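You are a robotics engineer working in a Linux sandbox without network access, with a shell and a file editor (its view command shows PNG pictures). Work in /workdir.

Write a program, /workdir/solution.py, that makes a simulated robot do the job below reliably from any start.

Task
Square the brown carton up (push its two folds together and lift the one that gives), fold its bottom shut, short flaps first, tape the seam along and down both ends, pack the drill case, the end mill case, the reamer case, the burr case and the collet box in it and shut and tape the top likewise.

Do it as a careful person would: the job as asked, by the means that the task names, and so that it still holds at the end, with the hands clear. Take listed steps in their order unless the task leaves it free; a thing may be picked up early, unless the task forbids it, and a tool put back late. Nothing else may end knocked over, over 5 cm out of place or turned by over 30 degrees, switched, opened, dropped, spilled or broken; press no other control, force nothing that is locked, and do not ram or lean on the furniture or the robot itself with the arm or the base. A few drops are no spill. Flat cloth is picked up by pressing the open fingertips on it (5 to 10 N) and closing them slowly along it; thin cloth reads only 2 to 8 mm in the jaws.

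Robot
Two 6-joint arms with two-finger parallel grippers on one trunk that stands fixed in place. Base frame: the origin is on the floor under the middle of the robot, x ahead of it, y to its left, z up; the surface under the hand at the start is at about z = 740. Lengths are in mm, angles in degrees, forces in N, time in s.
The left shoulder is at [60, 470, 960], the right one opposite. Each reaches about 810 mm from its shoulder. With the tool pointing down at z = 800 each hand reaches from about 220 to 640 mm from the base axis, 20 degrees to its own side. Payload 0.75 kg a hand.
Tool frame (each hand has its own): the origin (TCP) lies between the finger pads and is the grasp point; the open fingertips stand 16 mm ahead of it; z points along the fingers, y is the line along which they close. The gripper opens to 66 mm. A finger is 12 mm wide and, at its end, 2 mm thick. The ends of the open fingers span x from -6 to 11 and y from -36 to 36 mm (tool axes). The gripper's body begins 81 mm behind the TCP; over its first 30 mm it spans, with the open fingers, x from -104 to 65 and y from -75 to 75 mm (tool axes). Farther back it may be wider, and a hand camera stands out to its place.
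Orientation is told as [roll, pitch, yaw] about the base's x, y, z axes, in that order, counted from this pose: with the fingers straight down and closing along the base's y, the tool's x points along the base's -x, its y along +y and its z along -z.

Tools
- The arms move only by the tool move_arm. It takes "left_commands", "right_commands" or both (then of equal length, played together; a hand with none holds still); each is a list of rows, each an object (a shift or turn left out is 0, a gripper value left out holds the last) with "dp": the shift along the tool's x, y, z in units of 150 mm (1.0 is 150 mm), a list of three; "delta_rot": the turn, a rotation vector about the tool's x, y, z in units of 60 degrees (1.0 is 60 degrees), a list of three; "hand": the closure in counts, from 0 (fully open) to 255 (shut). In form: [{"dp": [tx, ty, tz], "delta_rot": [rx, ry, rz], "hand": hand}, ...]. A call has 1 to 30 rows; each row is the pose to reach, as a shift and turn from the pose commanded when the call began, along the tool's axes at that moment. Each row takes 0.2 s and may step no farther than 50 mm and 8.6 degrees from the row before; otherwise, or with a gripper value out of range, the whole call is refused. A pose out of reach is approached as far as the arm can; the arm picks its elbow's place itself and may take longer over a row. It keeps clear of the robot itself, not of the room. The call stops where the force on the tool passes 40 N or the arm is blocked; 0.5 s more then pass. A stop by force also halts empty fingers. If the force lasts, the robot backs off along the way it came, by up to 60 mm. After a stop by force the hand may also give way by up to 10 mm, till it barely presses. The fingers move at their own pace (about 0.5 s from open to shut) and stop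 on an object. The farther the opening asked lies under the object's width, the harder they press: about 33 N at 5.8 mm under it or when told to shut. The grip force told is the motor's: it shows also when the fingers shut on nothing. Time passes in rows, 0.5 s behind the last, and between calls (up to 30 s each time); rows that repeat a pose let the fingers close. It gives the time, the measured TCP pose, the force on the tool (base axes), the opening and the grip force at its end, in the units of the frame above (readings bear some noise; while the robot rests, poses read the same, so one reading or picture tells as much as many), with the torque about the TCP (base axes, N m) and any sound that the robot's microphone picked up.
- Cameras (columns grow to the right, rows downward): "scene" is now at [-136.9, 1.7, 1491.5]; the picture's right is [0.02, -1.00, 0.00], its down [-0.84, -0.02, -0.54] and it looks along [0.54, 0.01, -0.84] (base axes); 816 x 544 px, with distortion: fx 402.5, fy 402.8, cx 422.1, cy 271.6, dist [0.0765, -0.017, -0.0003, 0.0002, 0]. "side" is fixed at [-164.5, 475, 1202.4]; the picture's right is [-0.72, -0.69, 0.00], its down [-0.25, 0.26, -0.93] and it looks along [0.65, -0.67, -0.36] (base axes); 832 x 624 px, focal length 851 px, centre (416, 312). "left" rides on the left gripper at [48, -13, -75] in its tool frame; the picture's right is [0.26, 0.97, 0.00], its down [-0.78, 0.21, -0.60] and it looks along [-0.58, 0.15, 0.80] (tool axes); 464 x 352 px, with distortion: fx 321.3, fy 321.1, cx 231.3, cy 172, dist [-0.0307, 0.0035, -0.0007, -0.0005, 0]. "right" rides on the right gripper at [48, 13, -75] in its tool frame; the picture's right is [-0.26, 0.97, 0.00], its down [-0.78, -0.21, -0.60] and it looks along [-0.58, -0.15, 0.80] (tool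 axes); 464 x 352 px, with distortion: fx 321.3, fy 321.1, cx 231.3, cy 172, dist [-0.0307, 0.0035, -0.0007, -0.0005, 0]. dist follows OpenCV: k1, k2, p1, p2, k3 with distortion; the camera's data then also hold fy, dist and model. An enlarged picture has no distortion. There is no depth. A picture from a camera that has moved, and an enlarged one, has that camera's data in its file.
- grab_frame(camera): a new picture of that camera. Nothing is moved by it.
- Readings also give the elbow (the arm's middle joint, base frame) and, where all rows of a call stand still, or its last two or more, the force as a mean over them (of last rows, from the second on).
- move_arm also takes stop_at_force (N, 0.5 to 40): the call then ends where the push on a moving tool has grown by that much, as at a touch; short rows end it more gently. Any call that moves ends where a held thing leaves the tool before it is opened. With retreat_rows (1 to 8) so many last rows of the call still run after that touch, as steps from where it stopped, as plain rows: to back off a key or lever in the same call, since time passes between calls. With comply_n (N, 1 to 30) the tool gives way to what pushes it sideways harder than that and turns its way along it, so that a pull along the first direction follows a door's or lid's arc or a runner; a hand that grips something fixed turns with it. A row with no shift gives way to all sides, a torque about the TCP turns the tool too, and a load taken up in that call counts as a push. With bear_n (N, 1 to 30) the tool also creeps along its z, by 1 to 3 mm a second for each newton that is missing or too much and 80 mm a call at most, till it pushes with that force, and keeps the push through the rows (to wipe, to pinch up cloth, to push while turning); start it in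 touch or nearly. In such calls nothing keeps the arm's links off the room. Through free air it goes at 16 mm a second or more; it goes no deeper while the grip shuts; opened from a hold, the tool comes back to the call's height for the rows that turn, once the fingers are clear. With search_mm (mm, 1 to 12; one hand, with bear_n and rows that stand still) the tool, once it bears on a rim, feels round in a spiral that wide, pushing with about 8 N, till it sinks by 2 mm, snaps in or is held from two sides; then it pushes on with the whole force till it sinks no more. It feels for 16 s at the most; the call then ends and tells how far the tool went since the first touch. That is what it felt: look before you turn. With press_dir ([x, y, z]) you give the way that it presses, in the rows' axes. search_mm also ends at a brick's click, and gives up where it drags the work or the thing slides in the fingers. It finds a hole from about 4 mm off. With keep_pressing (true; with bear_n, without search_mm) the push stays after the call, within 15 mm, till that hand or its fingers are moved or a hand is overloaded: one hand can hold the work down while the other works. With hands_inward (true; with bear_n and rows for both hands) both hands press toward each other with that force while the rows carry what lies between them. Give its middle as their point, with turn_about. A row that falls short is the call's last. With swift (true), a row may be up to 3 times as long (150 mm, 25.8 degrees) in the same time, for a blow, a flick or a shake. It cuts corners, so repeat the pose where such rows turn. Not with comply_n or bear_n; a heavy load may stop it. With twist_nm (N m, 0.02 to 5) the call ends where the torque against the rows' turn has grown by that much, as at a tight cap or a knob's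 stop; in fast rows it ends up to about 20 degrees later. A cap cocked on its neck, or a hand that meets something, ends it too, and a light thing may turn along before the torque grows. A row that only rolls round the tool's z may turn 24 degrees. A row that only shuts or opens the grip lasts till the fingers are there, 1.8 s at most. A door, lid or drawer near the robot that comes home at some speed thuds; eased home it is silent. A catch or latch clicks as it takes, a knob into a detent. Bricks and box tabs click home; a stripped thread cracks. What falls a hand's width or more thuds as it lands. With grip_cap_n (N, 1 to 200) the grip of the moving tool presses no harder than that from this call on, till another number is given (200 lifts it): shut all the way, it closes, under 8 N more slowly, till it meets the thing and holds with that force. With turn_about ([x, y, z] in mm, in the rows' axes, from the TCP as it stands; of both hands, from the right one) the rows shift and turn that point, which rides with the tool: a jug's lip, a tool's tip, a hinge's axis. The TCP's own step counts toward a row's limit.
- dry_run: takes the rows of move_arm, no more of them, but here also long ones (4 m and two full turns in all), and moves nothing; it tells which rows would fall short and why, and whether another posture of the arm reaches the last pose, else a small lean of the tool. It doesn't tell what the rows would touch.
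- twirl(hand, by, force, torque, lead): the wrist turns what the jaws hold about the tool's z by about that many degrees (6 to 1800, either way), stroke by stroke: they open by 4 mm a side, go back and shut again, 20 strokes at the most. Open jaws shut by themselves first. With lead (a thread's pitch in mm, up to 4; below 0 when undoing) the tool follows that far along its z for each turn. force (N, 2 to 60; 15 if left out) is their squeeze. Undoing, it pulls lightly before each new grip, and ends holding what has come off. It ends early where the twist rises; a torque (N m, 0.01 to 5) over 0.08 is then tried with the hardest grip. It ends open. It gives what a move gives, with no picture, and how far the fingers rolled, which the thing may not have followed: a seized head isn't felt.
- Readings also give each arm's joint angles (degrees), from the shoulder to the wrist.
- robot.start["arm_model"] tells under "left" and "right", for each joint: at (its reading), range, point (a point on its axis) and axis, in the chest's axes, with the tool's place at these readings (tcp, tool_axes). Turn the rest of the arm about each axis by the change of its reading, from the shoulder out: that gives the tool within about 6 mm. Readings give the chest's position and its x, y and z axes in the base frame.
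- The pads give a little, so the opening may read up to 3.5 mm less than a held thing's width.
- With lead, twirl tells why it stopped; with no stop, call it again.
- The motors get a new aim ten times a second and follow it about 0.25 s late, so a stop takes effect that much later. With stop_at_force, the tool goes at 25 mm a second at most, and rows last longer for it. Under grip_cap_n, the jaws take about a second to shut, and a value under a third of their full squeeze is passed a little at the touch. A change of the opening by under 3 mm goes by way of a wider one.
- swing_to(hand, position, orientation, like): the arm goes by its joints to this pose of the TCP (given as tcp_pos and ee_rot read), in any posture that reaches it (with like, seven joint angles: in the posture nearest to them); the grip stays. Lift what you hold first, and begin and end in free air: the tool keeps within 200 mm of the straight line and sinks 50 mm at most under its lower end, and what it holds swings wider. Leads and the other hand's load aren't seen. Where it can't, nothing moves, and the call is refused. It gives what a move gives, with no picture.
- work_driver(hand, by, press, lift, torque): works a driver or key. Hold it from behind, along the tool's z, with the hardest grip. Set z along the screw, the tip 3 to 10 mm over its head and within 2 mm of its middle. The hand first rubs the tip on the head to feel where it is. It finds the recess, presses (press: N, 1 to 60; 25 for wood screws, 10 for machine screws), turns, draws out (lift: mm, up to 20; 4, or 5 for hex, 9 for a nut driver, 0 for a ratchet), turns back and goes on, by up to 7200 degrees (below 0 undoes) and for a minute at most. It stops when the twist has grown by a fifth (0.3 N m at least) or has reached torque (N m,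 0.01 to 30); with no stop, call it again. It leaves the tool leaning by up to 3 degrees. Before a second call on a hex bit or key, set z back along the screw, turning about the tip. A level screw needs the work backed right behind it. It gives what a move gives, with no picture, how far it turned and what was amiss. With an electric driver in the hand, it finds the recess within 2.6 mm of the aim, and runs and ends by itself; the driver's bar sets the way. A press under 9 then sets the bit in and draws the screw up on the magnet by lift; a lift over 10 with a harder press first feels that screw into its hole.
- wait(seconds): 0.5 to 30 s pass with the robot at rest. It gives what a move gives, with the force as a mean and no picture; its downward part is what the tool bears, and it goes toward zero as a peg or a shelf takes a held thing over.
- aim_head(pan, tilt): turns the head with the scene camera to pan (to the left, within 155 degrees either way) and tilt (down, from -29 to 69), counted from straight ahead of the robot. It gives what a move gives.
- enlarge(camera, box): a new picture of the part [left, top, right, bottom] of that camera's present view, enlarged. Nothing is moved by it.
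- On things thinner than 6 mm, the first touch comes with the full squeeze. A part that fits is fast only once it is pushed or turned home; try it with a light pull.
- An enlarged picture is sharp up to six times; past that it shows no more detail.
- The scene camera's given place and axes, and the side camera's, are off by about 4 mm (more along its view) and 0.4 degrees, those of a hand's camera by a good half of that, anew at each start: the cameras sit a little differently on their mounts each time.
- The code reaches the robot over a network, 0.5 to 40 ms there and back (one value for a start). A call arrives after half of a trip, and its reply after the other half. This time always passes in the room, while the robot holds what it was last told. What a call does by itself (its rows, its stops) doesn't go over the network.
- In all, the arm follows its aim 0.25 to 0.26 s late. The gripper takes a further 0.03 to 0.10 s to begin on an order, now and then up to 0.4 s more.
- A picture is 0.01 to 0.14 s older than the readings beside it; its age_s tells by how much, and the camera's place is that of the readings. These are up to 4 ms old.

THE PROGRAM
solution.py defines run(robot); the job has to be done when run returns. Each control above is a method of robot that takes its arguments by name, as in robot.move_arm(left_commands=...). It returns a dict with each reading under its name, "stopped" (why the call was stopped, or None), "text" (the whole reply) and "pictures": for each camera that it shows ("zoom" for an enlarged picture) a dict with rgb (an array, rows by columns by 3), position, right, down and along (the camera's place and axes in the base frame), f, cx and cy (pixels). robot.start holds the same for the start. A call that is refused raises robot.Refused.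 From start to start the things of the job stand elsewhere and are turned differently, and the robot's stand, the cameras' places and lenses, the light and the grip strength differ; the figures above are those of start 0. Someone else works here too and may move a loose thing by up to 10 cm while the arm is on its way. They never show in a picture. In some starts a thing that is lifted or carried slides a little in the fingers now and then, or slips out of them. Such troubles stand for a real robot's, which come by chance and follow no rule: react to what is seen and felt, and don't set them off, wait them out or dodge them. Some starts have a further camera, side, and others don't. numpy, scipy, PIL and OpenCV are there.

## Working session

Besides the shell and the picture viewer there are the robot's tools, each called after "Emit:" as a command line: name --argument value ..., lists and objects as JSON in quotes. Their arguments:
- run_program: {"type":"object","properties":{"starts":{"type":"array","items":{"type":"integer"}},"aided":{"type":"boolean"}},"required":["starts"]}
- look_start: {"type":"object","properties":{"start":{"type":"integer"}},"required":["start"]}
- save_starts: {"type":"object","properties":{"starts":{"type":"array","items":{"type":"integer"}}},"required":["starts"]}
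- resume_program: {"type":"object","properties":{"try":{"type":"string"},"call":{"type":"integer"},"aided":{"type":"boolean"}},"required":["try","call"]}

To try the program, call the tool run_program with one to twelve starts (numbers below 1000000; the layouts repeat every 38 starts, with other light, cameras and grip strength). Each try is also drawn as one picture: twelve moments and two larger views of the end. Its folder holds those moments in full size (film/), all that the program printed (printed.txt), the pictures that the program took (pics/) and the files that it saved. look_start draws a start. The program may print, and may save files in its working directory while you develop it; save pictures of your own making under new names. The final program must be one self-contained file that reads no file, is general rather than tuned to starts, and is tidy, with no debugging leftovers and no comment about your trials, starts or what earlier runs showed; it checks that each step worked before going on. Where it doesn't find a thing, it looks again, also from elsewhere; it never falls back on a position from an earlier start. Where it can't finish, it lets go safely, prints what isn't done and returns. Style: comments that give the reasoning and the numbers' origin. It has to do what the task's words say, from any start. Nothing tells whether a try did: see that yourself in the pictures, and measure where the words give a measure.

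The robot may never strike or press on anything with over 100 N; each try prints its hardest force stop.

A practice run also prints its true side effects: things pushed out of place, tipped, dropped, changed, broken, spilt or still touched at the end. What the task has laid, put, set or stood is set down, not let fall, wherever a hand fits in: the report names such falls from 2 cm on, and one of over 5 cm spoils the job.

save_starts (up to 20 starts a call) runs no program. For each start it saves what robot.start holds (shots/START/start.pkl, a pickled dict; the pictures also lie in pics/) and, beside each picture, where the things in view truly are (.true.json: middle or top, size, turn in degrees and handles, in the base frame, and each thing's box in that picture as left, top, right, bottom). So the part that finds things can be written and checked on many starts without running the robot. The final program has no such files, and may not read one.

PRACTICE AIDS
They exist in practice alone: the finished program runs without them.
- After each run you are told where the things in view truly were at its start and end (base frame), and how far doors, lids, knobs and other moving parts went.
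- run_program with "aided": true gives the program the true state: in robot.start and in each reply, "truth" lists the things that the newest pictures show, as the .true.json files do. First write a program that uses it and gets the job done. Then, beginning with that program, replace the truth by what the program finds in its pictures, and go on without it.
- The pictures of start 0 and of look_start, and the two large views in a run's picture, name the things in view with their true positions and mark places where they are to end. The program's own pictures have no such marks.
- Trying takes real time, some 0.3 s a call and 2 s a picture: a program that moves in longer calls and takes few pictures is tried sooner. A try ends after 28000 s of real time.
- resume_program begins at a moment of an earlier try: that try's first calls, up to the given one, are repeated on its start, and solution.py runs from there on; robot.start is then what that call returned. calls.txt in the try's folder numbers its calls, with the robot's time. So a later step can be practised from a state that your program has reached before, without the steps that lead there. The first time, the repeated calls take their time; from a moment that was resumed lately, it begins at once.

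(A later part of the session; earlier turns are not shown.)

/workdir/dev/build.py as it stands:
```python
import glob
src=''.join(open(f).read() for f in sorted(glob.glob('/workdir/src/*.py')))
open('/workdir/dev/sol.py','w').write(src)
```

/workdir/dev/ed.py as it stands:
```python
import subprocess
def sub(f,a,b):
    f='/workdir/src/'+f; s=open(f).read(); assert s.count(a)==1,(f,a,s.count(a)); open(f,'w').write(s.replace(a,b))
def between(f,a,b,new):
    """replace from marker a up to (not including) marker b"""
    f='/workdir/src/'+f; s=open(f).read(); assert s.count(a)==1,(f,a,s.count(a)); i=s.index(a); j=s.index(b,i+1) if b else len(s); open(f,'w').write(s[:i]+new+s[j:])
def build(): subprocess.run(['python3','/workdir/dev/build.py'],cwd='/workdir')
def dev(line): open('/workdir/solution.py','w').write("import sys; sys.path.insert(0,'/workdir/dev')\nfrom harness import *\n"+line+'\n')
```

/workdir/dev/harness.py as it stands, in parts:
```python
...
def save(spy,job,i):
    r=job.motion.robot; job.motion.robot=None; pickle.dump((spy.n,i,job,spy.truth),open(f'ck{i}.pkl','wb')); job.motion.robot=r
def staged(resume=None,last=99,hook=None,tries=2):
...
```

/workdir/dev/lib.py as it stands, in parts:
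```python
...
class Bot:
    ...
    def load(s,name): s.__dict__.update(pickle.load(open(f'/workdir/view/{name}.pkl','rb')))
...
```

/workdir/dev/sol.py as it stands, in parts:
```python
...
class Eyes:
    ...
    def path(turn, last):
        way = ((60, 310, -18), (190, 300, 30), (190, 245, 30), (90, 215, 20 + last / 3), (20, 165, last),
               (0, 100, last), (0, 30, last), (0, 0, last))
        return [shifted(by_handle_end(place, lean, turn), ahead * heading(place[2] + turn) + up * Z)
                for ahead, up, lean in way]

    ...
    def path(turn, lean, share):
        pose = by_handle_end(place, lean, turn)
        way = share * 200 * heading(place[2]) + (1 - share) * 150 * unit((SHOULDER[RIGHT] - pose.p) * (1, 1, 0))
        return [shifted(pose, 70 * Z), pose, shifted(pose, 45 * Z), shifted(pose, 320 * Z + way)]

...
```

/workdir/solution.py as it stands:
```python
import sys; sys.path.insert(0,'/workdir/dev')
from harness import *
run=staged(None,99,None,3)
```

```bash
cd /workdir/dev; ls ../runs/114_start161/pics | grep -v zoom | tail -12; python3 - <<EOF
import pickle,glob,os
from harness import *
from PIL import Image
d='../runs/114_start161'
P=pickle.load(open(d+'/pics.pkl','rb'))
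files=sorted(glob.glob(d+'/pics/*_zoom.png'),key=lambda f:int(os.path.basename(f).split('_')[0]))[-len(P):]
f=[files[j] for j,p in enumerate(P) if p[0] in (465,467,469)]
L=sorted(glob.glob(d+'/pics/*_left.png')+glob.glob(d+'/pics/*_right.png'),key=lambda f:int(os.path.basename(f).split('_')[0]))
print(f,L[-5:])
ims=[cv2.resize(np.array(Image.open(x).convert('RGB')),(660,440)) for x in f+[L[-1]]]
Image.fromarray(np.vstack([np.hstack(ims[k:k+2]) for k in range(0,len(ims),2)])).save('/workdir/view/s.png')
EOF
cat ../src/d_eyes.py; grep -n "def \|^[A-Z_]* =" ../src/c_vision.py
```

```text
581_scene.json
581_scene.png
586_scene.json
586_scene.png
591_scene.json
591_scene.png
609_scene.json
609_scene.png
614_scene.json
614_scene.png
619_scene.json
619_scene.png
['../runs/114_start161/pics/517_zoom.png', '../runs/114_start161/pics/519_zoom.png', '../runs/114_start161/pics/521_zoom.png'] ['../runs/114_start161/pics/000_left.png', '../runs/114_start161/pics/000_right.png']


# ---------------------------------------------------------------------------------------------
# Looking

# Pan and tilt of the head: the first shows the whole table, the others are for looking again.
HEAD = [(-8, 50), (12, 54), (-30, 48)]
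WHOLE_TABLE = vec(450, -150, TABLE), 1500

# Postures in which the head's camera sees both open fingers against the table: the place of the
# fingertips, the heading, lean and roll of `leaning`, and which way the wrist is bent. Of many
# such, these leave the least doubt about the joints' zeros (under 2 mm at the fingertips).
SHOWINGS = {LEFT: [(290, 110, 890, -40, 80, 30, 0), (430, 40, 880, -100, 40, 180, 0),
                   (280, 140, 880, -150, 30, -30, 0), (300, 140, 930, -110, 80, 60, 0),
                   (330, 20, 980, -40, 90, 60, 0), (390, 30, 840, -120, 40, 0, 1)],
            RIGHT: [(300, -440, 860, 60, 60, 0, 0), (350, -300, 980, 10, 90, 0, 0),
                    (280, -120, 940, 90, 80, 180, 0), (430, -140, 850, 60, 60, 0, 1),
                    (320, -370, 950, 60, 90, 120, 1), (430, -200, 850, 130, 30, -150, 1)]}

# How far the camera's place and axes (as told) and each arm's joint zeros (as measured) may be off.
DOUBT = np.r_[4, 4, 6, 0.4, 0.4, 0.4, [1, 0.5, 0.8, 2, 2, 2.5] * 2]


class Eyes:
    """The head's camera, brought into agreement with the arms, and the hands' cameras."""

    def __init__(self, motion):
        self.motion, self.mounting, self.white = motion, np.zeros(6), None
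        self.head = self.whole = self.backdrop = None
        self.sizes = {hand: motion.robot.start['pictures'][hand]['rgb'].shape[1::-1] for hand in HANDS}

    def aim(self, head):
        if head != self.head:
            self.motion.call('aim_head', pan=head[0], tilt=head[1])
            self.whole = self.motion.call('grab_frame', camera='scene')['pictures']['scene']
            self.head = head

    def view(self, point, width, head=HEAD[0]):
        """A picture from the head of about `width` mm round a point."""
        self.aim(head)
        whole = View(self.whole, vec(0, 0, 255))
        size = vec(*whole.shape[::-1])
        part = size * min(1, width * whole.scale(point) / size[0])
        corner = np.clip(whole.pixels(point)[0] - part / 2, 0, size - part)
        box = np.int32([*corner, *(corner + part)]).tolist()
        view = View(self.motion.call('enlarge', camera='scene', box=box)['pictures']['zoom'], self.white)
        self.white = view.white
        return view.remounted(self.mounting)

    def hand_view(self, hand):
        """A picture from a hand, placed where the hand truly is."""
        view = View(self.motion.call('enlarge', camera=hand, box=[0, 0, *self.sizes[hand]])['pictures']['zoom'])
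        q = self.motion.joints(hand)
        true, read = (chain(hand, angles)[0] for angles in (q, q - self.motion.arms[hand].zero))
        turn = true.R @ read.R.T
        view.position, view.frame = true.p + turn @ (view.position - read.p), turn @ view.frame
        return view

    def calibrate(self):
        """Show the fingers to the head's camera, and find the camera's error and the joints'
        zeros that put them where they were seen."""
        motion, sightings, empty = self.motion, [], self.view(*WHOLE_TABLE)
        for pair in zip(*SHOWINGS.values()):
            motion.travel({hand: postures(hand, tip_at(vec(x, y, z), leaning(heading(way), lean, roll)))[0][bent]
                           for hand, (x, y, z, way, lean, roll, bent) in zip(HANDS, pair)},
                          {LEFT: 66, RIGHT: 66})
            for hand in HANDS:
                view = self.view(tip_of(motion.pose(hand)), 300)
                sightings += [(hand, motion.joints(hand), view, side, pixel)
                              for side, pixel in find_tips(view, motion.pose(hand), empty).items()]
        motion.rest(*HANDS)

        def misses(errors):
            zeros, rows = dict(zip(HANDS, errors[6:].reshape(2, 6))), []
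            for hand, q, view, side, pixel in sightings:
                end = tip_of(chain(hand, q + zeros[hand])[0], side)
                rows.append((view.remounted(errors[:6]).pixels(end)[0] - pixel) / view.scale(end))
            return np.reshape(rows, (-1, 2))

        # A fingertip is found within about 1 mm; a wrong find loses its weight round by round.
        errors, weights = np.zeros(18), np.ones(len(sightings))
        for tolerance in (8, 4, 2.5, 2.5):
            errors = least_squares(lambda x: np.r_[(misses(x).T * weights).ravel(), x / DOUBT], errors).x
            weights = 1 / (1 + np.sum(misses(errors) ** 2, axis=1) / tolerance ** 2)
        for hand, zero in zip(HANDS, errors[6:].reshape(2, 6)):
            if sum(weight > 0.5 for weight, seen in zip(weights, sightings) if seen[0] == hand) < 6:
                raise Trouble(f'the {hand} fingers were not seen well enough to aim them')
            motion.set_zero(hand, zero)
        self.mounting = errors[:6]
        return misses(errors)

    def search(self, name, find, point, width):
        """Look near a point, then more widely and with the head turned elsewhere."""
        looks = [(point, width, HEAD[0]), (point, width + 300, HEAD[0])]
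        looks += [(vec(450, y, TABLE), 800, head) for head in HEAD for y in (150, -200, -550)]
        for look in looks:
            found = find(self.view(*look))
            if found is not None:
                return found
        raise Trouble(f'the {name} was not found')

    def map_table(self, things):
        """Map the table, and note the card-coloured drawings behind it."""
        view = self.view(*WHOLE_TABLE)
        card = np.uint8(view.coloured('card') > 0.2) & ~cv2.dilate(view.outline(*things), np.ones((15, 15)))
        self.backdrop = view, cv2.dilate(card, np.ones((5, 5)))
        return TableMap(view, things)

    def card(self, view):
        """Evidence for the carton alone: none from the drawings, the tape or the orange case."""
        evidence = view.evidence('card')
        doubtful = np.maximum(view.taken_over(*self.backdrop), ramp(view.strength, 0.5, 0.65))
        return np.float32(np.where(evidence > 0, evidence * (1 - doubtful), evidence))
9:COLOURS = {'red': (5, 22, 0.38), 'orange': (52, 15, 0.46), 'card': (54, 22, 0.17),
13:def ramp(values, low, high):
17:def block(middle, size):
22:def drum(middle, radius, height):
27:def disc(width):
31:def placed(points, place, z=TABLE):
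36:def maximise(score, guess, steps, rounds=2):
49:    def __init__(self, picture, white=None):
62:    def table_colour(tint, level):
73:    def remounted(self, error):
80:    def pixels(self, points):
84:    def point(self, pixel, z):
89:    def scale(self, point):
93:    def taken_over(self, other, mask):
99:    def coloured(self, *names, fade=1):
107:    def dark(self):
111:    def evidence(self, *names, fade=1):
116:    def outline(self, *solids):
124:    def total(self, evidence, *solids):
130:    def blobs(self, mask, z, least):
140:CASES = {'drill case': ('blue', vec(110, 45, 22)), 'end mill case': ('orange', vec(105, 40, 24)),
145:def case_solids(name, roll):
155:def find_case(view, name, near, rolls=(0,), apart=()):
164:    def label_shows(place, roll):
167:    def score(place, roll):
171:    def quality(place, roll):
181:    def fit(roll):
182:        def best_turn(middle):
197:GUN_HEIGHT = TABLE + 29
198:GUN_PARTS = [(block((-91, -17.5, 0), (122, 20, 34)), ('blue',)),
201:GUN_PLATE = np.array([(-35, -33, -27), (-35, 23, -27), (64, 24, -27), (140, -46, -27), (134, -55, -27)])
206:GUN_LIES = {0: (0, 29), 180: (-4, 27), 90: (-7, 46), -90: (-21, 47)}
209:def gun_frame(place):
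214:def find_gun(view, rolls=(0,)):
219:    def showing(part, solid, *hiding):
222:    def totals(place):
230:    def fit(roll):
231:        def score(place):
245:def find_grip(view, pose, grip):
251:    def slid(by):
254:    def totals(held):
258:    def score(by):
269:FLAPS = (SHORT_FLAP, SHORT_FLAP, LONG_FLAP, LONG_FLAP)
270:SHEET = block((0, 0, 5), (LONG + SHORT, DEPTH + 2 * LONG_FLAP, 6))      # all of it, lying flat
273:def find_flat(view):
279:    def score(place):
282:    def slot_depth(place):
305:    def rim(self):
309:    def along(self):
313:    def across(self):
317:    def sides(self):
323:    def solids(self):
332:    def panels(self):
338:    def edges(self):
346:    def hides(self, points, eye):
356:def fit_carton(view, evidence, solids, guess, steps, span=100):
359:    def score(values):
370:def find_flat_again(view, evidence, guess):
375:def lying_middle(values):
381:def find_lying(view, evidence, guess):
382:    def solids(values):
391:def fit_edges(view, evidence, carton):
396:    def changed(values):
401:    def score(values):
420:def find_standing(view, evidence, guess):
428:    def walls(carton, span):
433:    def with_flap(carton, side, angle):
450:def colour_inside(view, carton, name):
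457:def shows_inside(view, carton, name):
462:def off_middle(view, carton, name):
469:def shows_tape(view, carton, end):
473:    def looks(point, way):
483:def find_tips(view, pose, empty):
524:    def __init__(self, view, things):
538:    def cells(self, points):
542:    def room(self, passing):
549:    def behind(self):
```

View /workdir/view/s.png

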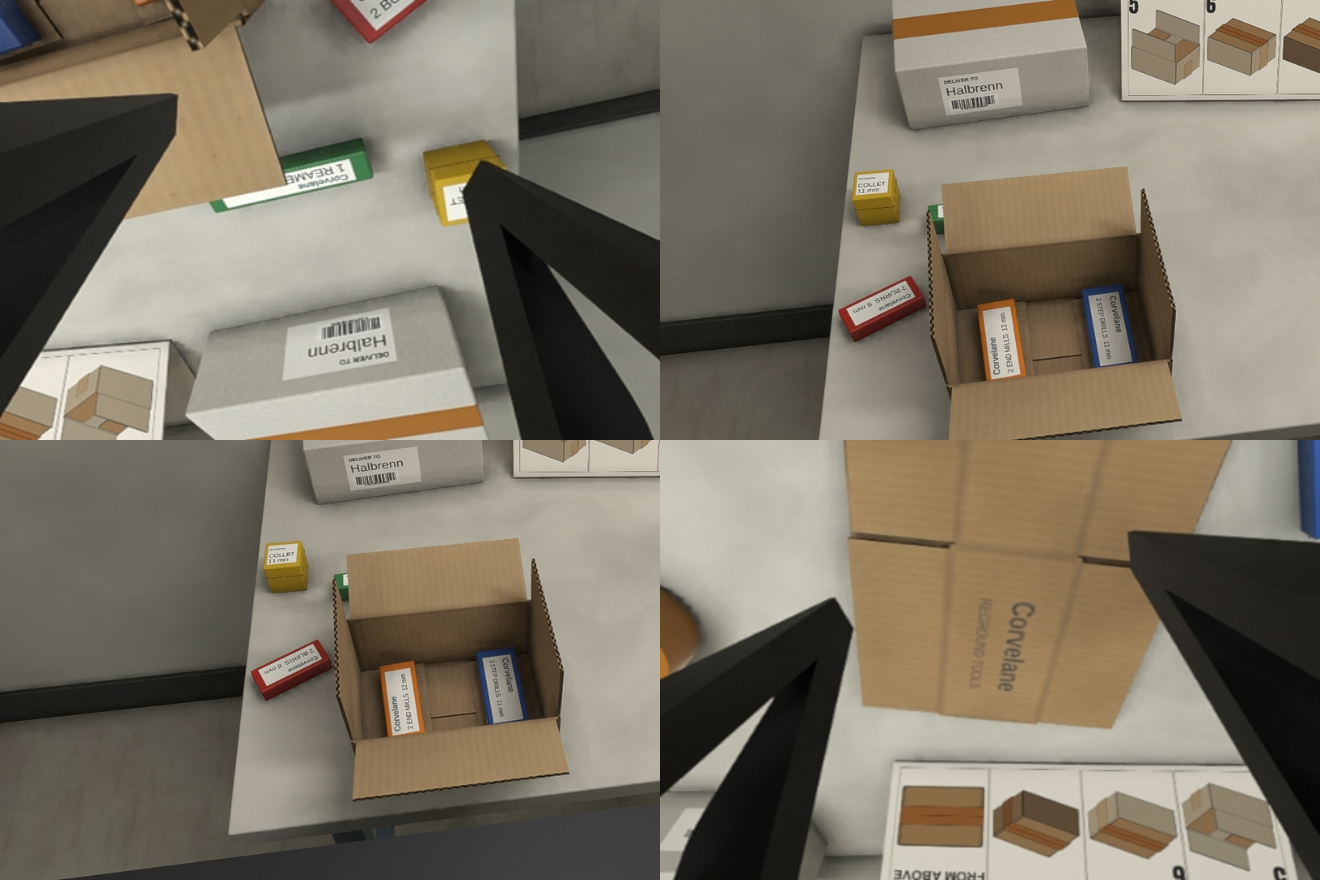

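```bash
cd /workdir; sed -n 138,196p src/c_vision.py; sed -n 266,482p src/c_vision.py
```

```text
# The cases in the order of packing: colour, and length, width and height. A white label covers
# four fifths of each lid's length and width.
CASES = {'drill case': ('blue', vec(110, 45, 22)), 'end mill case': ('orange', vec(105, 40, 24)),
         'reamer case': ('green', vec(120, 26, 26)), 'burr case': ('red', vec(85, 36, 20)),
         'collet box': ('yellow', vec(45, 45, 48))}


def case_solids(name, roll):
    """A case that lies rolled about its length by 0, 90 or 180 degrees: its body, a little more
    than that, its upper face and its label."""
    size, turn = CASES[name][1], rot(X, roll)
    extent = np.abs(turn @ size)
    middle = extent * Z / 2
    return (block(middle, extent), block(middle, extent + 12), block(2 * middle, extent * (1, 1, 0)),
            middle + block(size * Z / 2, size * (0.8, 0.75, 0)) @ turn.T)


def find_case(view, name, near, rolls=(0,), apart=()):
    """The place and roll of a case on the table, apart from some solids, or None. The label and
    its rim tell it from the drawings on the leaflet, which have the same colours."""
    colour, size = CASES[name]
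    evidence, hidden = view.evidence(colour), view.dark() > 0.5
    evidence[(view.outline(*apart) > 0) & (evidence > 0)] = 0
    tinted = (view.strength > 0.15) & (np.abs(wrap(view.hue - COLOURS[colour][0])) < 30)
    solids = {roll: case_solids(name, roll) for roll in rolls}

    def label_shows(place, roll):
        return rot(Z, place[2]) @ rot(X, roll) @ Z @ (view.position - vec(*place[:2], TABLE)) > 50

    def score(place, roll):
        body, _, _, label = (placed(solid, place) for solid in solids[roll])
        return view.total(evidence, body)[0] - 1.5 * label_shows(place, roll) * view.total(evidence, label)[0]

    def quality(place, roll):
        body, halo, top, label = (view.outline(placed(solid, place)) > 0 for solid in solids[roll])
        if top.sum() < 0.4 * np.ptp(solids[roll][2], axis=0)[:2].prod() * view.scale(vec(*place[:2], TABLE)) ** 2:
            return -1
        label &= label_shows(place, roll)
        rim = (body if roll else top) & ~label & ~hidden
        return min(np.sum(tinted[rim] if roll == 0 else evidence[rim] > 0) / (rim.sum() + 20) - 0.2,
                   1 - np.sum(view.strength[label] > 0.2) / (label.sum() + 20),
                   np.mean(evidence[halo & ~body] < 0.5) - 0.3)

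    def fit(roll):
        def best_turn(middle):
            return max((vec(*middle[:2], yaw) for yaw in range(0, 360 if roll == 90 else 180, 10)), key=rate)

        rate, judge = partial(score, roll=roll), partial(quality, roll=roll)
        return max((maximise(rate, best_turn(maximise(rate, guess, vec(6, 6, 6), 1)), vec(4, 4, 5))
                    for guess in sorted(map(best_turn, middles), key=judge)[-3:]), key=judge), roll

    patches = cv2.morphologyEx(np.uint8(evidence > 0), cv2.MORPH_CLOSE, np.ones((5, 5)))
    middles = view.blobs(patches, TABLE + 0.7 * size[2], 300) + [near]
    found = [option for option in map(fit, rolls) if quality(*option) > 0.4]
    return np.append(*max(found, key=lambda option: score(*option))) if found else None


# The tape gun lies on its side. Its frame has its origin 29 mm over the table, x from the handle
# to the roller and z up. Handle, tape roll and hub, with their colours:
# The carton's walls, between their creases, and its flaps.
LONG, SHORT, DEPTH = 200.0, 150.0, 96.0
LONG_FLAP, SHORT_FLAP = 75.0, 70.0
FLAPS = (SHORT_FLAP, SHORT_FLAP, LONG_FLAP, LONG_FLAP)
SHEET = block((0, 0, 5), (LONG + SHORT, DEPTH + 2 * LONG_FLAP, 6))      # all of it, lying flat


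def find_flat(view):
    """The middle of the flat carton, and the heading from its left fold to its right one when
    its print is upright. The slots between the flaps lie 25 mm to the left of the middle."""
    evidence = view.evidence('card')
    slots = [block((-25, side * 85, 10), (14, 50, 0)) for side in (-1, 1)]

    def score(place):
        return view.total(evidence, placed(SHEET, place))[0]

    def slot_depth(place):
        width = int(15 * view.scale(vec(*place[:2], TABLE)))
        lines = cv2.morphologyEx(view.level, cv2.MORPH_BLACKHAT, np.ones((width, width)))
        return view.total(lines, *(placed(slot, place) for slot in slots))[0]

    guesses = [vec(*middle[:2], yaw) for middle in view.blobs(evidence > 0, TABLE + 8, 25000)
               for yaw in range(0, 180, 10)]
    if not guesses:
        return None
    place = maximise(score, max(guesses, key=score), vec(10, 10, 5))
    whole = cv2.contourArea(cv2.convexHull(np.float32(view.pixels(placed(SHEET, place)))))
    if score(place) < 0.65 * whole:
        return None
    place = max(place, place + vec(0, 0, 180), key=slot_depth)
    return vec(*place[:2], wrap(place[2]))


class Carton(namedtuple('Carton', 'x y yaw skew height flaps')):
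    """The standing carton: its middle, the heading of `along`, how far the short walls are off
    square, the rim's height, and the upper flaps' angles inward from upright. These are in the
    order of `sides`: the short ones of the left and the right hand, the near and the far one."""

    @property
    def rim(self):
        return vec(self.x, self.y, self.height)

    @property
    def along(self):
        return heading(self.yaw)

    @property
    def across(self):
        return heading(self.yaw + 90)

    @property
    def sides(self):
        """For each wall: the middle of its top edge, half of that edge, and the way inward."""
        long, short = (LONG / 2 + 2) * self.along, (SHORT / 2 + 2) * heading(self.yaw + 90 + self.skew)
        ends = [(self.rim + k * long, short, -k * heading(self.yaw + self.skew)) for k in (1, -1)]
        return ends + [(self.rim + k * short, long, -k * self.across) for k in (1, -1)]

    def solids(self):
        middle, half, _ = self.sides[0]
        corners = [self.rim + 1.02 * (i * (middle - self.rim) + j * half) for i in (-1, 1) for j in (-1, 1)]
        body = np.vstack([corners, np.array(corners) + (TABLE - self.height) * Z])
        return [body] + [
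            np.array([hinge + 0.98 * i * half + j * length * (Z * cos(angle) + inward * sin(angle))
                      for i in (-1, 1) for j in (0, 1)])
            for (hinge, half, inward), angle, length in zip(self.sides, self.flaps, FLAPS)]

    def panels(self):
        """The four walls and their flaps, each as a corner and the two edges that leave it."""
        return np.array([(hinge - half, 2 * half, way)
                         for (hinge, half, inward), angle, length in zip(self.sides, self.flaps, FLAPS)
                         for way in ((TABLE - self.height) * Z, length * (Z * cos(angle) + inward * sin(angle)))])

    def edges(self):
        """Ten pieces of each panel's edges: their middles, and their lengths as vectors."""
        corner, a, b = self.panels().transpose(1, 0, 2)[:, :, None]
        shares = np.linspace(0.08, 0.92, 10)[:, None]
        lines = ((corner, a), (corner + b, a), (corner, b), (corner + a, b))
        return (np.hstack([start + shares * way for start, way in lines]).reshape(-1, 3),
                np.hstack([way / 10 + 0 * shares for _, way in lines]).reshape(-1, 3))

    def hides(self, points, eye):
        rays = (eye - points) / np.linalg.norm(eye - points, axis=1)[:, None]
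        hidden = np.zeros(len(points), bool)
        for corner, a, b in self.panels():
            distances = (corner - points) @ np.cross(a, b) / (rays @ np.cross(a, b))
            hits = (points + distances[:, None] * rays - corner) @ np.column_stack([a / (a @ a), b / (b @ b)])
            hidden |= (distances > 6) & (np.abs(hits - 0.5).max(1) < 0.52)
        return hidden


def fit_carton(view, evidence, solids, guess, steps, span=100):
    """The values (x, y, yaw, skew) whose solids cover the card best, or None. The search begins
    on a grid, since the carton may have been moved by 10 cm."""
    def score(values):
        return view.total(evidence, *solids(values))[0]

    shifts = range(-span, span + 1, 25)
    grid = [guess + (x, y, yaw, 0) for x in shifts for y in shifts for yaw in (-25, 0, 25)]
    values = maximise(score, max(grid, key=score), steps)
    inside = evidence[view.outline(*solids(values)) > 0]
    seen = inside.size > 0 and np.mean(inside > 0.5) > 0.35 and np.mean(inside < -0.5) < 0.12
    return values if seen else None


def find_flat_again(view, evidence, guess):
    values = fit_carton(view, evidence, lambda x: [placed(SHEET, x)], np.r_[guess, 0], vec(10, 10, 5, 1))
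    return None if values is None else values[:3]


def lying_middle(values):
    """The middle of the squared carton that still lies on a long wall; its short walls lean
    by `skew` towards its heading."""
    return vec(*values[:2], TABLE + 2 + (SHORT / 2 + 2) * cos(values[3]))


def find_lying(view, evidence, guess):
    def solids(values):
        wall = (SHORT / 2 + 3.5) * (Z * cos(values[3]) + X * sin(values[3]))
        corners = [i * (LONG / 2 + 3.5) * X + j * wall + k * (DEPTH / 2 + LONG_FLAP) * Y
                   for i in (-1, 1) for j in (-1, 1) for k in (-1, 1)]
        return [placed(np.array(corners), values, lying_middle(values)[2])]

    return fit_carton(view, evidence, solids, guess, vec(10, 10, 6, 10))


def fit_edges(view, evidence, carton):
    """Draw the carton's edges onto the picture's, first coarsely. The outline alone cannot tell
    a carton that stands nearer from one whose flaps are spread wider."""
    scale, free = view.scale(carton.rim), np.less(carton.flaps, 80)

    def changed(values):
        flaps = vec(*carton.flaps)
        flaps[free] = values[4:]
        return Carton(*values[:4], carton.height, tuple(flaps))

    def score(values):
        middles, pieces = (part[seen] for part in changed(values).edges())
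        pixels = view.pixels(middles)
        runs = view.pixels(middles + pieces) - pixels
        lengths = np.linalg.norm(runs, axis=1) + 1e-6
        steps = cv2.remap(slopes, np.float32(pixels)[None], None, cv2.INTER_LINEAR)[0]
        contrast = np.abs(steps[:, 0] * runs[:, 1] - steps[:, 1] * runs[:, 0]) / lengths
        # A clear edge counts as much as a strip of card 4 mm wide.
        return 4 * scale * np.tanh(contrast / 0.3) @ lengths + view.total(evidence, *changed(values).solids())[0]

    values = np.r_[carton[:4], vec(*carton.flaps)[free]]
    seen = ~carton.hides(carton.edges()[0], view.position)
    for blur in (3.5 * scale, 1.5 * scale):
        slopes = np.dstack(np.gradient(cv2.GaussianBlur(np.log(view.level), (0, 0), blur))[::-1])
        slopes = np.float32(2.5 * blur * slopes * (1 - cv2.dilate(view.dark(), disc(4 * blur)))[..., None])
        values = maximise(score, values, np.r_[4, 4, 2, 2, [6] * free.sum()], 1)
    return changed(values)


def find_standing(view, evidence, guess):
    """Walls and flaps are fitted in turn. A flap whose outline lies within the rest gives no
    evidence, and keeps the angle of the guess. What card encloses may be the cases in it."""
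    _, patches, stats, _ = cv2.connectedComponentsWithStats(np.uint8(evidence < 0))
    enclosed = stats[patches, 4] < 12000 * view.scale(guess.rim) ** 2
    enclosed &= ~np.isin(patches, np.r_[patches[0], patches[-1], patches[:, 0], patches[:, -1]])
    evidence = np.where(enclosed & (evidence < 0), np.float32(0), evidence)

    def walls(carton, span):
        values = fit_carton(view, evidence, lambda x: Carton(*x, *carton[4:]).solids(),
                            vec(*carton[:4]), vec(8, 8, 5, 6), span)
        return None if values is None else Carton(*values, *carton[4:])

    def with_flap(carton, side, angle):
        return carton._replace(flaps=carton.flaps[:side] + (angle,) + carton.flaps[side + 1:])

    carton, doubt = walls(guess, 100) or guess, 3 * view.scale(guess.rim) ** 2      # mm2 a degree
    for _ in range(3):
        before = carton.flaps
        for side in range(4):
            carton = max((with_flap(carton, side, angle) for angle in range(-110, 111, 5)),
                         key=lambda option: view.total(evidence, *option.solids())[0]
                         - doubt * abs(option.flaps[side] - guess.flaps[side]))
        found = walls(carton, 25)
        if found is None or np.abs(np.subtract(carton.flaps, before)).max() <= 10:
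            break
        carton = found
    return found and fit_edges(view, evidence, found)


def colour_inside(view, carton, name):
    """Where a case's colour shows in the carton's mouth. Shade deepens the card's tint, so the
    colour has to be strong."""
    mouth = placed(block(NONE, (LONG, SHORT, 0)), carton, carton.height)
    return view.coloured(CASES[name][0], fade=1.55) * view.outline(mouth)


def shows_inside(view, carton, name):
    """The thinnest case shows 500 mm2 of its colour."""
    return colour_inside(view, carton, name).sum() > 120 * view.scale(carton.rim) ** 2


def off_middle(view, carton, name):
    """How far a case lies from midway between the short walls; its lid is some 25 mm under the rim."""
    mask = cv2.morphologyEx(np.uint8(colour_inside(view, carton, name) > 0.5), cv2.MORPH_OPEN, disc(3))
    points = [view.point(pixel[::-1], carton.height - 25) for pixel in np.argwhere(mask)[::3]]
    return np.percentile((points - carton.rim) @ carton.sides[1][2], [2, 98]).mean() if points else np.inf


def shows_tape(view, carton, end):
    """Whether tape shows on the seam and down the left end (1) or the right one (-1). Its tint is
    stronger than the card's beside it by 0.4, or else, in the end's shade, it is a fifth lighter.
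    Bare card differs by 0.04 at most."""
    def looks(point, way):
        patch = np.array([point + 11 * i * carton.across + 3 * j * way for i in (-1, 1) for j in (-1, 1)])
        return vec(*(np.divide(*view.total(values, patch)) for values in (view.strength, np.log(view.level))))

    spots = [(carton.rim + along * carton.along + 2 * Z, carton.along) for along in range(-90, 91, 10) if end > 0]
    spots += [(carton.rim + end * (LONG / 2 + 4) * carton.along - down * Z, Z) for down in (12, 22, 32)]
    return all(max((looks(point, way) - looks(point + side * carton.across, way)).max() for side in (-50, 50)) > 0.09
               for point, way in spots)
```

```bash
cd /workdir; cat src/f_plan.py; sed -n 140,170p dev/harness.py
```

```text
# ---------------------------------------------------------------------------------------------
# Planning

def gun_boxes(place):
    return [Box(placed(vec(*middle), place, GUN_HEIGHT), rot(Z, place[2]), vec(*size) / 2)
            for middle, size in GUN_SHAPE]


def carrying(hand, start, end, points, obstacles):
    """Joint angles that carry points, given in the tool's axes, directly and as low as gives them
    20 mm of room; shoulder and elbow bend away from the even glide for that."""
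    def score(route):
        passed = [carried(points, chain(hand, a + k * (b - a))[0])
                  for a, b in zip([start] + route, route) for k in (0.5, 1)][:-1]
        return min(20, *(clearance(load, obstacles) for load in passed)) - 0.04 * np.mean(passed, (0, 1))[2]

    ways = np.linspace(start, end, 5)[1:-1]
    return max(([q + k * vec(0, shoulder, elbow, 0, 0, 0) for q, k in zip(ways, (1, 1, 0.6))] + [end]
                for shoulder in range(0, -25, -4) for elbow in range(-6, 25, 6)), key=score)


def layer(height):
    """An obstacle that stands for all that lies on the table, up to a height."""
    return Box(vec(0, 0, TABLE), np.eye(3), vec(2000, 2000, height))


def flat_sweep(places):
    """Points that the flat carton passes when it is dragged through places."""
    return np.vstack([placed(FLAT, a + k * (b - a)) for a, b in zip(places, places[1:])
                      for k in np.linspace(0, 1, 2 + int(np.abs(b - a) @ (1, 1, 3) / 30))])


def stirred(start, via, end):
    """Places that turn the flat carton at `via`. Two fingertips have too little grip to turn it
    on the spot; while it slides in small circles, the table hardly resists 15 degrees a round."""
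    count = 12 * int(np.ceil(abs(end[2] - start[2]) / 15))
    circles = [vec(*via[:2], start[2] + (end[2] - start[2]) * k / count) + 18 * heading(30 * k)
               for k in range(count)]
    return [start, *circles, end]


def plan_drag(start, obstacles):
    """Places that take the flat carton to where it is squared, with its left fold to the left.
    It is turned where there is room, and kept to the right as far as the gun lets the right
    hand work there, since that leaves more of the table to the cases."""
    start, best = vec(*start[:2], wrap(start[2] + 90) - 90), (-np.inf, None)
    for end in (vec(x, y, -90) for y in range(-250, -124, 25) for x in (400, 380, 420, 440)):
        room = min(clearance(hand_points(beside_folds(end, 0)[1], 0), obstacles),
                   clearance(placed(FLAT, end), obstacles), 25)
        cost = 0.04 * (end[1] + 250) + 0.03 * abs(end[0] - 400)
        for share in (0.5, 1, 0) if room - cost > best[0] else ():
            via = (start + share * (end - start))[:2]
            places = [start, vec(*via, start[2]), vec(*via, -90), end]
            score = min(room, clearance(flat_sweep(places), obstacles)) - cost
            best = max(best, (score, places), key=lambda option: option[0])
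    return best[1]


def best_drawing(options, outline, obstacles):
    """Of (hand, point, way), the hand and path with the most room for it and for the outline of
    what it draws, or None. As a last resort, this may take the arm close to its limits."""
    best = -4, None
    for hand, point, way in options:
        room = min(12, clearance(outline + way, obstacles))
        for lean, roll in ((lean, roll) for lean in (20, 30, 38, 44, 48, 52) for roll in (0, 90, -90)):
            path = drawing(hand, point, way, lean, roll)
            score = min(room, *(ease(hand, pose, 0, obstacles, 0.3) for pose in path)) - lean / 20
            best = max(best, (score, (hand, path)), key=lambda option: option[0])
    return best[1]


def drawing_gun(place, obstacles):
    """A gun that stands on edge is drawn across by its roll and falls flat, on its plate if there
    is room. One that lies flat is drawn nearer by its handle, or else by its roll."""
    frame = gun_frame(place)
    roll, outline = carried(GUN_PARTS[1][0], frame).mean(0), carried(GUN_POINTS, frame)
    if abs(place[3]) == 90:
        options = [(RIGHT, roll + 55 * Z, side * 60 * frame.R[:, 2]) for side in (-1, 1)]
        return best_drawing(options, outline, obstacles)
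    for point in (carried(vec(-110, -17.5, 0), frame) + 12 * Z, roll + 26 * Z):
        ways = [80 * heading(azimuth(SHOULDER[RIGHT] - point) + turn) for turn in (0, -30, 30, -60, 60)]
        if plan := best_drawing([(RIGHT, point, way) for way in ways], outline, obstacles):
            return plan
    return None


def hanging_gun(place, obstacles):
    """For a gun that lies flat: from over its handle's end down to it, and up till it hangs;
    or None."""
    def path(turn, lean, share):
        pose = by_handle_end(place, lean, turn)
        way = share * 200 * heading(place[2]) + (1 - share) * 150 * unit((SHOULDER[RIGHT] - pose.p) * (1, 1, 0))
        return [shifted(pose, 70 * Z), pose, shifted(pose, 45 * Z), shifted(pose, 320 * Z + way)]

    def room(poses):
        return min(margin(RIGHT, poses, postures(RIGHT, poses[0])[0][0]),
                   *(ease(RIGHT, pose, 50, obstacles) for pose in poses), 12)

    best = max((path(turn, lean, share) for turn in (0, 12, -12) for lean in (0, 15, -15, 30, -30, 45, -45)
                for share in (0.7, 0.35, 0)), key=room)
    return best if room(best) > -4 else None


def traffic(drag, gun):
    """Points that the carton, the gun or a hand will pass near the table."""
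    lying = lying_middle(vec(*drag[-1][:2], 0, 0)) + 75 * Y
    cartons = [FOLDING._replace(height=UPRIGHT), PACKING]
    pairs = [squaring(drag[-1], angle) for angle in (0, 40, 90)]
    pairs += [standing_up(lying, 90, 0, gap=gap) for gap in (0, 25)]
    pairs += [turning_over(carton.rim - DEPTH / 2 * Z, carton.yaw, 0, gap=gap)
              for carton in cartons for gap in (0, 25)]
    points = [hand_points(pose, 60) for pair in pairs for pose in pair]
    points += [flat_sweep(stirred(drag[0], drag[1], drag[-1])), hand_points(on_gun(gun), 60)]
    points += [placed(GUN_POINTS, gun, GUN_HEIGHT)]
    points += [placed(lattice((-105, 105), (-80, 80), (0, 0)), vec(*cartons[0][:3]) * k
                      + vec(*cartons[1][:3]) * (1 - k)) for k in (0, 0.5, 1)]
    return np.vstack(points)


class Layout:
    """The cases on the table: how to hold them, and where to put them out of the way. Each
    choice is rated by its least room (mm), up to what is ample."""
    AMPLE = 12
    FINGER = 14                             # what an open finger takes up beside a case
    SIDES = {LEFT: range(400, -60, -15), RIGHT: range(-760, -400, 15)}

    def __init__(self, table, fixed, passing, cases):
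        self.table, self.fixed, self.cases = table, fixed, cases
        self.room = {name: table.room(passing[passing[:, 2] < TABLE + size[2] + 15])
                     for name, (_, size) in CASES.items()}
        self.carton = []                    # its boxes as it is now
        self.carry = 100                    # how high a case is lifted to pass over the rest
        self.parked = set()

    def others(self, name, beside=0):
        return [case_box(other, place, beside) for other, place in self.cases.items() if other != name]

    def obstacles(self, name):
        return self.fixed + self.carton + self.others(name)

    def aside(self, name, place):
        return self.room[name][self.table.cells(footprint(name, place))].min() - 12

    def apart(self, name, place):
        return min(clearance(footprint(name, place, self.FINGER), self.obstacles(name)),
                   clearance(footprint(name, place), self.others(name, self.FINGER)))

    def packable(self, name, place):
        return self.packing(name, place, PACKING)[0] - 4        # the carton is set down within 4 mm

    def in_the_way(self, name):
        return self.aside(name, self.cases[name]) < -3

    def to_move(self):
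        """The cases in the carton's way, and once those that would be hard to pack; leftmost first."""
        return [name for name, place in sorted(self.cases.items(), key=lambda item: -item[1][1])
                if self.in_the_way(name) or name not in self.parked and self.packable(name, place) < 0]

    def hold_room(self, name, place, hand, grasp, obstacles, height):
        """From the top of the lift down to where the fingers feel for the table."""
        low, raised, top = lifting(hand, on_table(name, grasp, place), height)
        feeling = shifted(low, (TABLE - tip_of(low)[2]) * Z)
        room, opening, load = self.AMPLE, CASES[name][1][1] + 16, load_points(name, grasp)
        for point in (*np.linspace(feeling.p, raised.p, 3), *np.linspace(top.p, raised.p, height // 35, False)):
            pose = Pose(point, low.R)
            if room > -10:
                room = min(room, ease(hand, pose, opening, obstacles), clearance(carried(load, pose), obstacles))
        return room

    def packing(self, name, place, carton):
        """The room, hand and grasp that are best for taking a case from a place into the carton."""
        obstacles = carton_boxes(carton) + self.fixed + self.others(name)
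        return max(((self.hold_room(name, place, hand, grasp, obstacles, 190), hand, grasp)
                    for hand in HANDS for grasp in grasps(name, packing=True)), key=lambda option: option[0])

    def holds(self, name, place, hand, options):
        """Those grasps that serve at a place, the roomiest and plainest first."""
        obstacles = self.obstacles(name)
        rooms = {grasp: self.hold_room(name, place, hand, grasp, obstacles, self.carry) for grasp in options}
        return sorted((grasp for grasp in options if rooms[grasp] > -4),
                      key=lambda grasp: np.abs(grasp[1:]) @ (0.1, 0.5, 0.1) - rooms[grasp])

    def best_place(self, name, hand, options, xs, ys, tests):
        best, move = 0, None
        for place in (vec(x, y, yaw) for yaw in (90, 0, 135, 45) for x in xs for y in ys):
            room = self.AMPLE - 4
            for test in tests:
                room = room if room <= best else min(room, test(name, place))
            for turned in (place, place + (0, 0, 180)) if room > best else ():
                for grasp in self.holds(name, turned, hand, options)[:1]:
                    best, move = room, (hand, grasp, turned)
        return move

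    def all_holds(self, name):
        holds = {hand: self.holds(name, self.cases[name], hand, grasps(name, packing=False))[:8] for hand in HANDS}
        return {hand: options for hand, options in holds.items() if options}

    def parking(self, name):
        """The hand, grasp and place for moving a case, or None. Each hand fills its own side from
        the far corner on. Failing that, a case that is in the way goes where it will have to be
        moved again: within the other hand's reach, or to wait for room near the carton."""
        holds = self.all_holds(name)
        sides = [(hand, range(590, 240, -15), self.SIDES[hand]) for hand in holds]
        searches = [(*side, (self.aside, self.apart, self.packable)) for side in sides]
        if len(holds) == 1:
            searches.append((*holds, range(400, 480, 15), (0, -15, 15, -30, 30), (self.apart,)))
        if self.in_the_way(name):
            searches += [(*side, (self.aside, self.apart)) for side in sides]
        moves = (self.best_place(name, hand, holds[hand], *where) for hand, *where in searches)
        return next(filter(None, moves), None)

    def drawing_near(self, name):
        """For a case that no grasp reaches. Drawn by its nearer end, it also swings into line."""
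        size, options = CASES[name][1], []
        ends = placed(np.array([(k * (size[0] / 2 - 12), 0, size[2]) for k in (-1, 1)]), self.cases[name])
        for turn, hand in ((turn, hand) for turn in (0, -25, 25, -50, 50) for hand in HANDS):
            point = min(ends, key=lambda end: np.linalg.norm(end - SHOULDER[hand]))
            options.append((hand, point, 65 * heading(azimuth(SHOULDER[hand] - point) + turn)))
        return best_drawing(options, footprint(name, self.cases[name]), self.obstacles(name))

    def toppling(self, name):
        """For a case that stands on its narrow side: drawn across by its top, it falls flat."""
        place = self.cases[name]
        point = vec(*place[:2], TABLE + CASES[name][1][1])
        return best_drawing([(hand, point, 35 * heading(place[2] + turn)) for hand in HANDS for turn in (90, -90)],
                            footprint(name, place), self.obstacles(name))
        for row in zip(*paths.values()):
            follow(self,{h:[p] for h,p in zip(paths,row)},**k); job.eyes.view(vec(400,-130,820),620); b=boxpose(spy.now)
            if not b: print(f'[{spy.n}] none'); continue
            L=lambda p:(p-b[0])@b[1]
            print(f'[{spy.n}] t={spy.clock:.0f} th',b[2],'mid',b[0],'up',b[1][:,1],'tips in box',*[L(tip_of(m.pose(h))) for h in HANDS],'lag',*[m.lag(h) for h in HANDS],'%.0f'%np.linalg.norm(m.goal(RIGHT).push[:3]))
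    Motion.follow=f

def longlog(spy,job):
    g=Job.fold_long_flaps
    def f(self):
        old=Motion.follow; stepwise(spy,job,lambda k:True)
        try: g(self)
        finally: Motion.follow=old
    Job.fold_long_flaps=f
def hooks(*hs): return lambda spy,job:[h(spy,job) for h in hs]
def within(name,when=lambda k:k.get('step',30)<=8,stop=False):
    def hook(spy,job):
        g=getattr(Job,name)
        def f(self,*a):
            old=Motion.follow; stepwise(spy,job,when)
            try: g(self,*a)
            finally: Motion.follow=old
            if stop: report(spy,job,'STOP'); raise Enough
        setattr(Job,name,f)
    return hook

def before(name,tag):
    """save a checkpoint when Job.name is entered"""
    def hook(spy,job):
        g=getattr(Job,name)
        def f(self,*a):
```

```bash
cd /workdir/dev; python3 - <<EOF
from ed import *
dev("run=staged('114_start153/ck2.pkl',3,thlog,0)")
EOF
```

```text
(no output)
```

Emit:
resume_program --try "runs/114_start153" --call 202 --aided true

```text
start 153: the program ran to its end; ended at 459 s after 36 calls; force stops 0; side effects: none; picture: runs/115_start153/film.png
truly, at the start (base frame, mm): brown carton middle [460.0, -188.0, 742.0], turned -76.0 degrees; drill case middle [316.0, -5.0, 751.0], turned 39.0 degrees; brown carton inside top [419.0, -198.0, 818.0], turned -76.0 degrees; end mill case middle [331.0, 156.0, 752.0], turned 160.0 degrees; reamer case middle [609.0, -37.0, 753.0], turned -107.0 degrees; burr case middle [479.0, 86.0, 750.0], turned 76.0 degrees; collet box middle [573.0, 118.0, 764.0], turned 173.0 degrees; brown carton left bottom flap middle [374.0, -184.0, 748.0], turned to 0.0 degrees (shut 90.0, open 0.0); brown carton front bottom flap middle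 [376.0, -209.0, 742.0], turned to 0.0 degrees (shut 90.0, open 0.0); brown carton left wall middle [454.0, -164.0, 748.0], turned to 2.0 degrees (shut 90.0, open 0.0); brown carton back bottom flap middle [414.0, -355.0, 751.0], turned to 0.0 degrees (shut 90.0, open 0.0); brown carton back wall middle [497.0, -333.0, 751.0], turned to 178.0 degrees (shut 90.0, open 0.0); brown carton right bottom flap middle [424.0, -378.0, 744.0], turned to -0.0 degrees (shut 90.0, open 0.0); brown carton left top flap middle [533.0, -143.0, 748.0], turned to 0.0 degrees (shut 90.0, open 0.0); brown carton front top flap middle [543.0, -166.0, 742.0], turned to 0.0 degrees (shut 90.0, open 0.0); brown carton back top flap middle [581.0, -312.0, 751.0], turned to 0.0 degrees (shut 90.0, open 0.0)
truly, at the end (base frame, mm): brown carton middle [362.0, -74.0, 742.0], turned -43.0 degrees; drill case middle [392.0, 194.0, 751.0], turned -90.0 degrees; brown carton inside top [333.0, -104.0, 818.0], turned -43.0 degrees; end mill case middle [555.0, 256.0, 752.0], turned -90.0 degrees; reamer case middle [572.0, -739.0, 753.0], turned -87.0 degrees; burr case middle [465.0, 270.0, 750.0], turned -92.0 degrees; collet box middle [551.0, 168.0, 764.0], turned -91.0 degrees; brown carton back bottom flap middle [345.0, -176.0, 884.0], turned to 0.0 degrees (shut 90.0, open 0.0); brown carton back wall middle [404.0, -113.0, 884.0], turned to 112.9 degrees (shut 90.0, open 0.0); brown carton right bottom flap middle [401.0, -223.0, 812.0], turned to -0.0 degrees (shut 90.0, open 0.0); brown carton back top flap middle [463.0, -50.0, 884.0], turned to 0.0 degrees (shut 90.0, open 0.0)
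truly, parts that move: brown carton left bottom flap turns from 90 (shut) to 0 (open) degrees: 0 at the start, 0 to 0 on the way, 0 at the end; brown carton front bottom flap turns from 90 (shut) to 0 (open) degrees: 0 at the start, 0 to 1.2 on the way, 1.2 at the end; brown carton left wall turns from 90 (shut) to 0 (open) degrees: 2 at the start, 2 to 99.2 on the way, 67.1 at the end; brown carton back bottom flap turns from 90 (shut) to 0 (open) degrees: 0 at the start, 0 to 0 on the way, 0 at the end; brown carton back wall turns from 90 (shut) to 0 (open) degrees: 178 at the start, 80.8 to 178 on the way, 112.9 at the end; brown carton right bottom flap turns from 90 (shut) to 0 (open) degrees: -0 at the start, -0 to -0 on the way, -0 at the end; brown carton left top flap turns from 90 (shut) to 0 (open) degrees: 0 at the start, 0 to 0 on the way, 0 at the end; brown carton front top flap turns from 90 (shut) to 0 (open) degrees: 0 at the start, 0 to 0.4 on the way, 0.4 at the end
```

```bash
cd /workdir/dev; cat ../runs/115*/log.txt | cut -c1-250
```

```text
[212] t=433 th 74.4 mid [ 413.  -185.   815.6] up [ 1. -0. -0.] tips in box [-100.7    3.1    0.3] [109.3  -5.1  -2.3] lag [-3.9 -2.   1.3] [1.2 2.  3.8] 0
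[214] t=435 th 67.8 mid [ 412.7 -184.5  816.2] up [ 1. -0.  0.] tips in box [-98.9   2.2   0.5] [108.9  -5.2  -3.1] lag [-2.4 -0.7  1.3] [1.4 1.1 3.3] 10
[216] t=436 th 63.4 mid [ 405.3 -156.7  837.2] up [ 1. -0. -0.] tips in box [-97.7   2.8   5. ] [108.8  -4.8  -3.5] lag [-2.  -2.   9.6] [ 3.2 -1.5  0.7] 10
[218] t=438 th 62.5 mid [ 399.4 -132.5  861.1] up [ 1. -0.  0.] tips in box [-97.5   3.2  10.5] [108.4  -4.7  -4. ] lag [-1.6 -1.2  8.3] [ 3.1 -0.9  1.5] 10
[220] t=440 th 53.4 mid [385.1 -92.7 854.8] up [1. 0. 0.] tips in box [-54.7  -5.5  72.7] [115.1  -3.9   5. ] lag [14.2 12.5  4.1] [  8.  -10.9   1.5] 10
[222] t=442 th 54.8 mid [387.5 -87.1 854. ] up [ 1.   0.1 -0. ] tips in box [-54.2 -10.3  73.8] [117.6  -4.1   9.1] lag [5.4 7.5 3. ] [ 12.9 -13.9  -1.5] 10
[224] t=444 th 53.5 mid [386.6 -83.  853.3] up [ 0.9  0.3 -0. ] tips in box [-52.4  -8.3  74.7] [118.5  -4.1   9.7] lag [-1.4  3.4  2.1] [ 12.7 -15.6  -1.8] 10
[226] t=445 th 50.0 mid [381.8 -81.4 853.5] up [ 0.8  0.6 -0. ] tips in box [-47.1  -2.9  76.9] [118.4  -5.1   9.8] lag [-6.8  1.1 -1.4] [ 14.6 -17.1  -2.9] 10
[228] t=447 th 45.7 mid [378.6 -84.3 856.8] up [ 0.7  0.7 -0. ] tips in box [-42.1   2.7  75.8] [113.4  -1.7   2.2] lag [-13.5  -1.8  -2.2] [ 16.1 -19.2  -2. ] 10
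[230] t=449 th 39.9 mid [385.9 -91.1 848.5] up [ 0.7  0.7 -0. ] tips in box [-66.3   2.6  48.7] [ 88.4  -2.4 -19.8] lag [-13.8  -1.4  -5.6] [ 18.3 -20.3  -2.3] 10
[232] t=451 th 60.6 mid [384.6 -95.7 821.5] up [ 0.7  0.7 -0. ] tips in box [-88.1  -3.3  49.4] [127.2  -0.8  31. ] lag [-2.   0.7 -0.5] [-3.5  4.9 -2.2] 0
[234] t=452 th 67.1 mid [382.8 -93.5 813. ] up [0.7 0.7 0. ] tips in box [-103.1   -4.5   42.9] [137.5  -1.4  51.9] lag [-0.7  1.2  5.9] [-2.   3.6 -2.9] 0
== [238] 3 stand it bottom up t=458 cpu=4 heard 
    [362.0, -74.0, 742.0] -43.0 0 bbf=0 btf=0 bw=112.9 rbf=-0
    true [382.9 -93.4 812.9] yaw -42.8 up [0.7 0.7 0. ] th 67.1 | seen [317.1 -98.3 132.8   5.5 912.   18.1  11.9  -7.3 -19.5]
```

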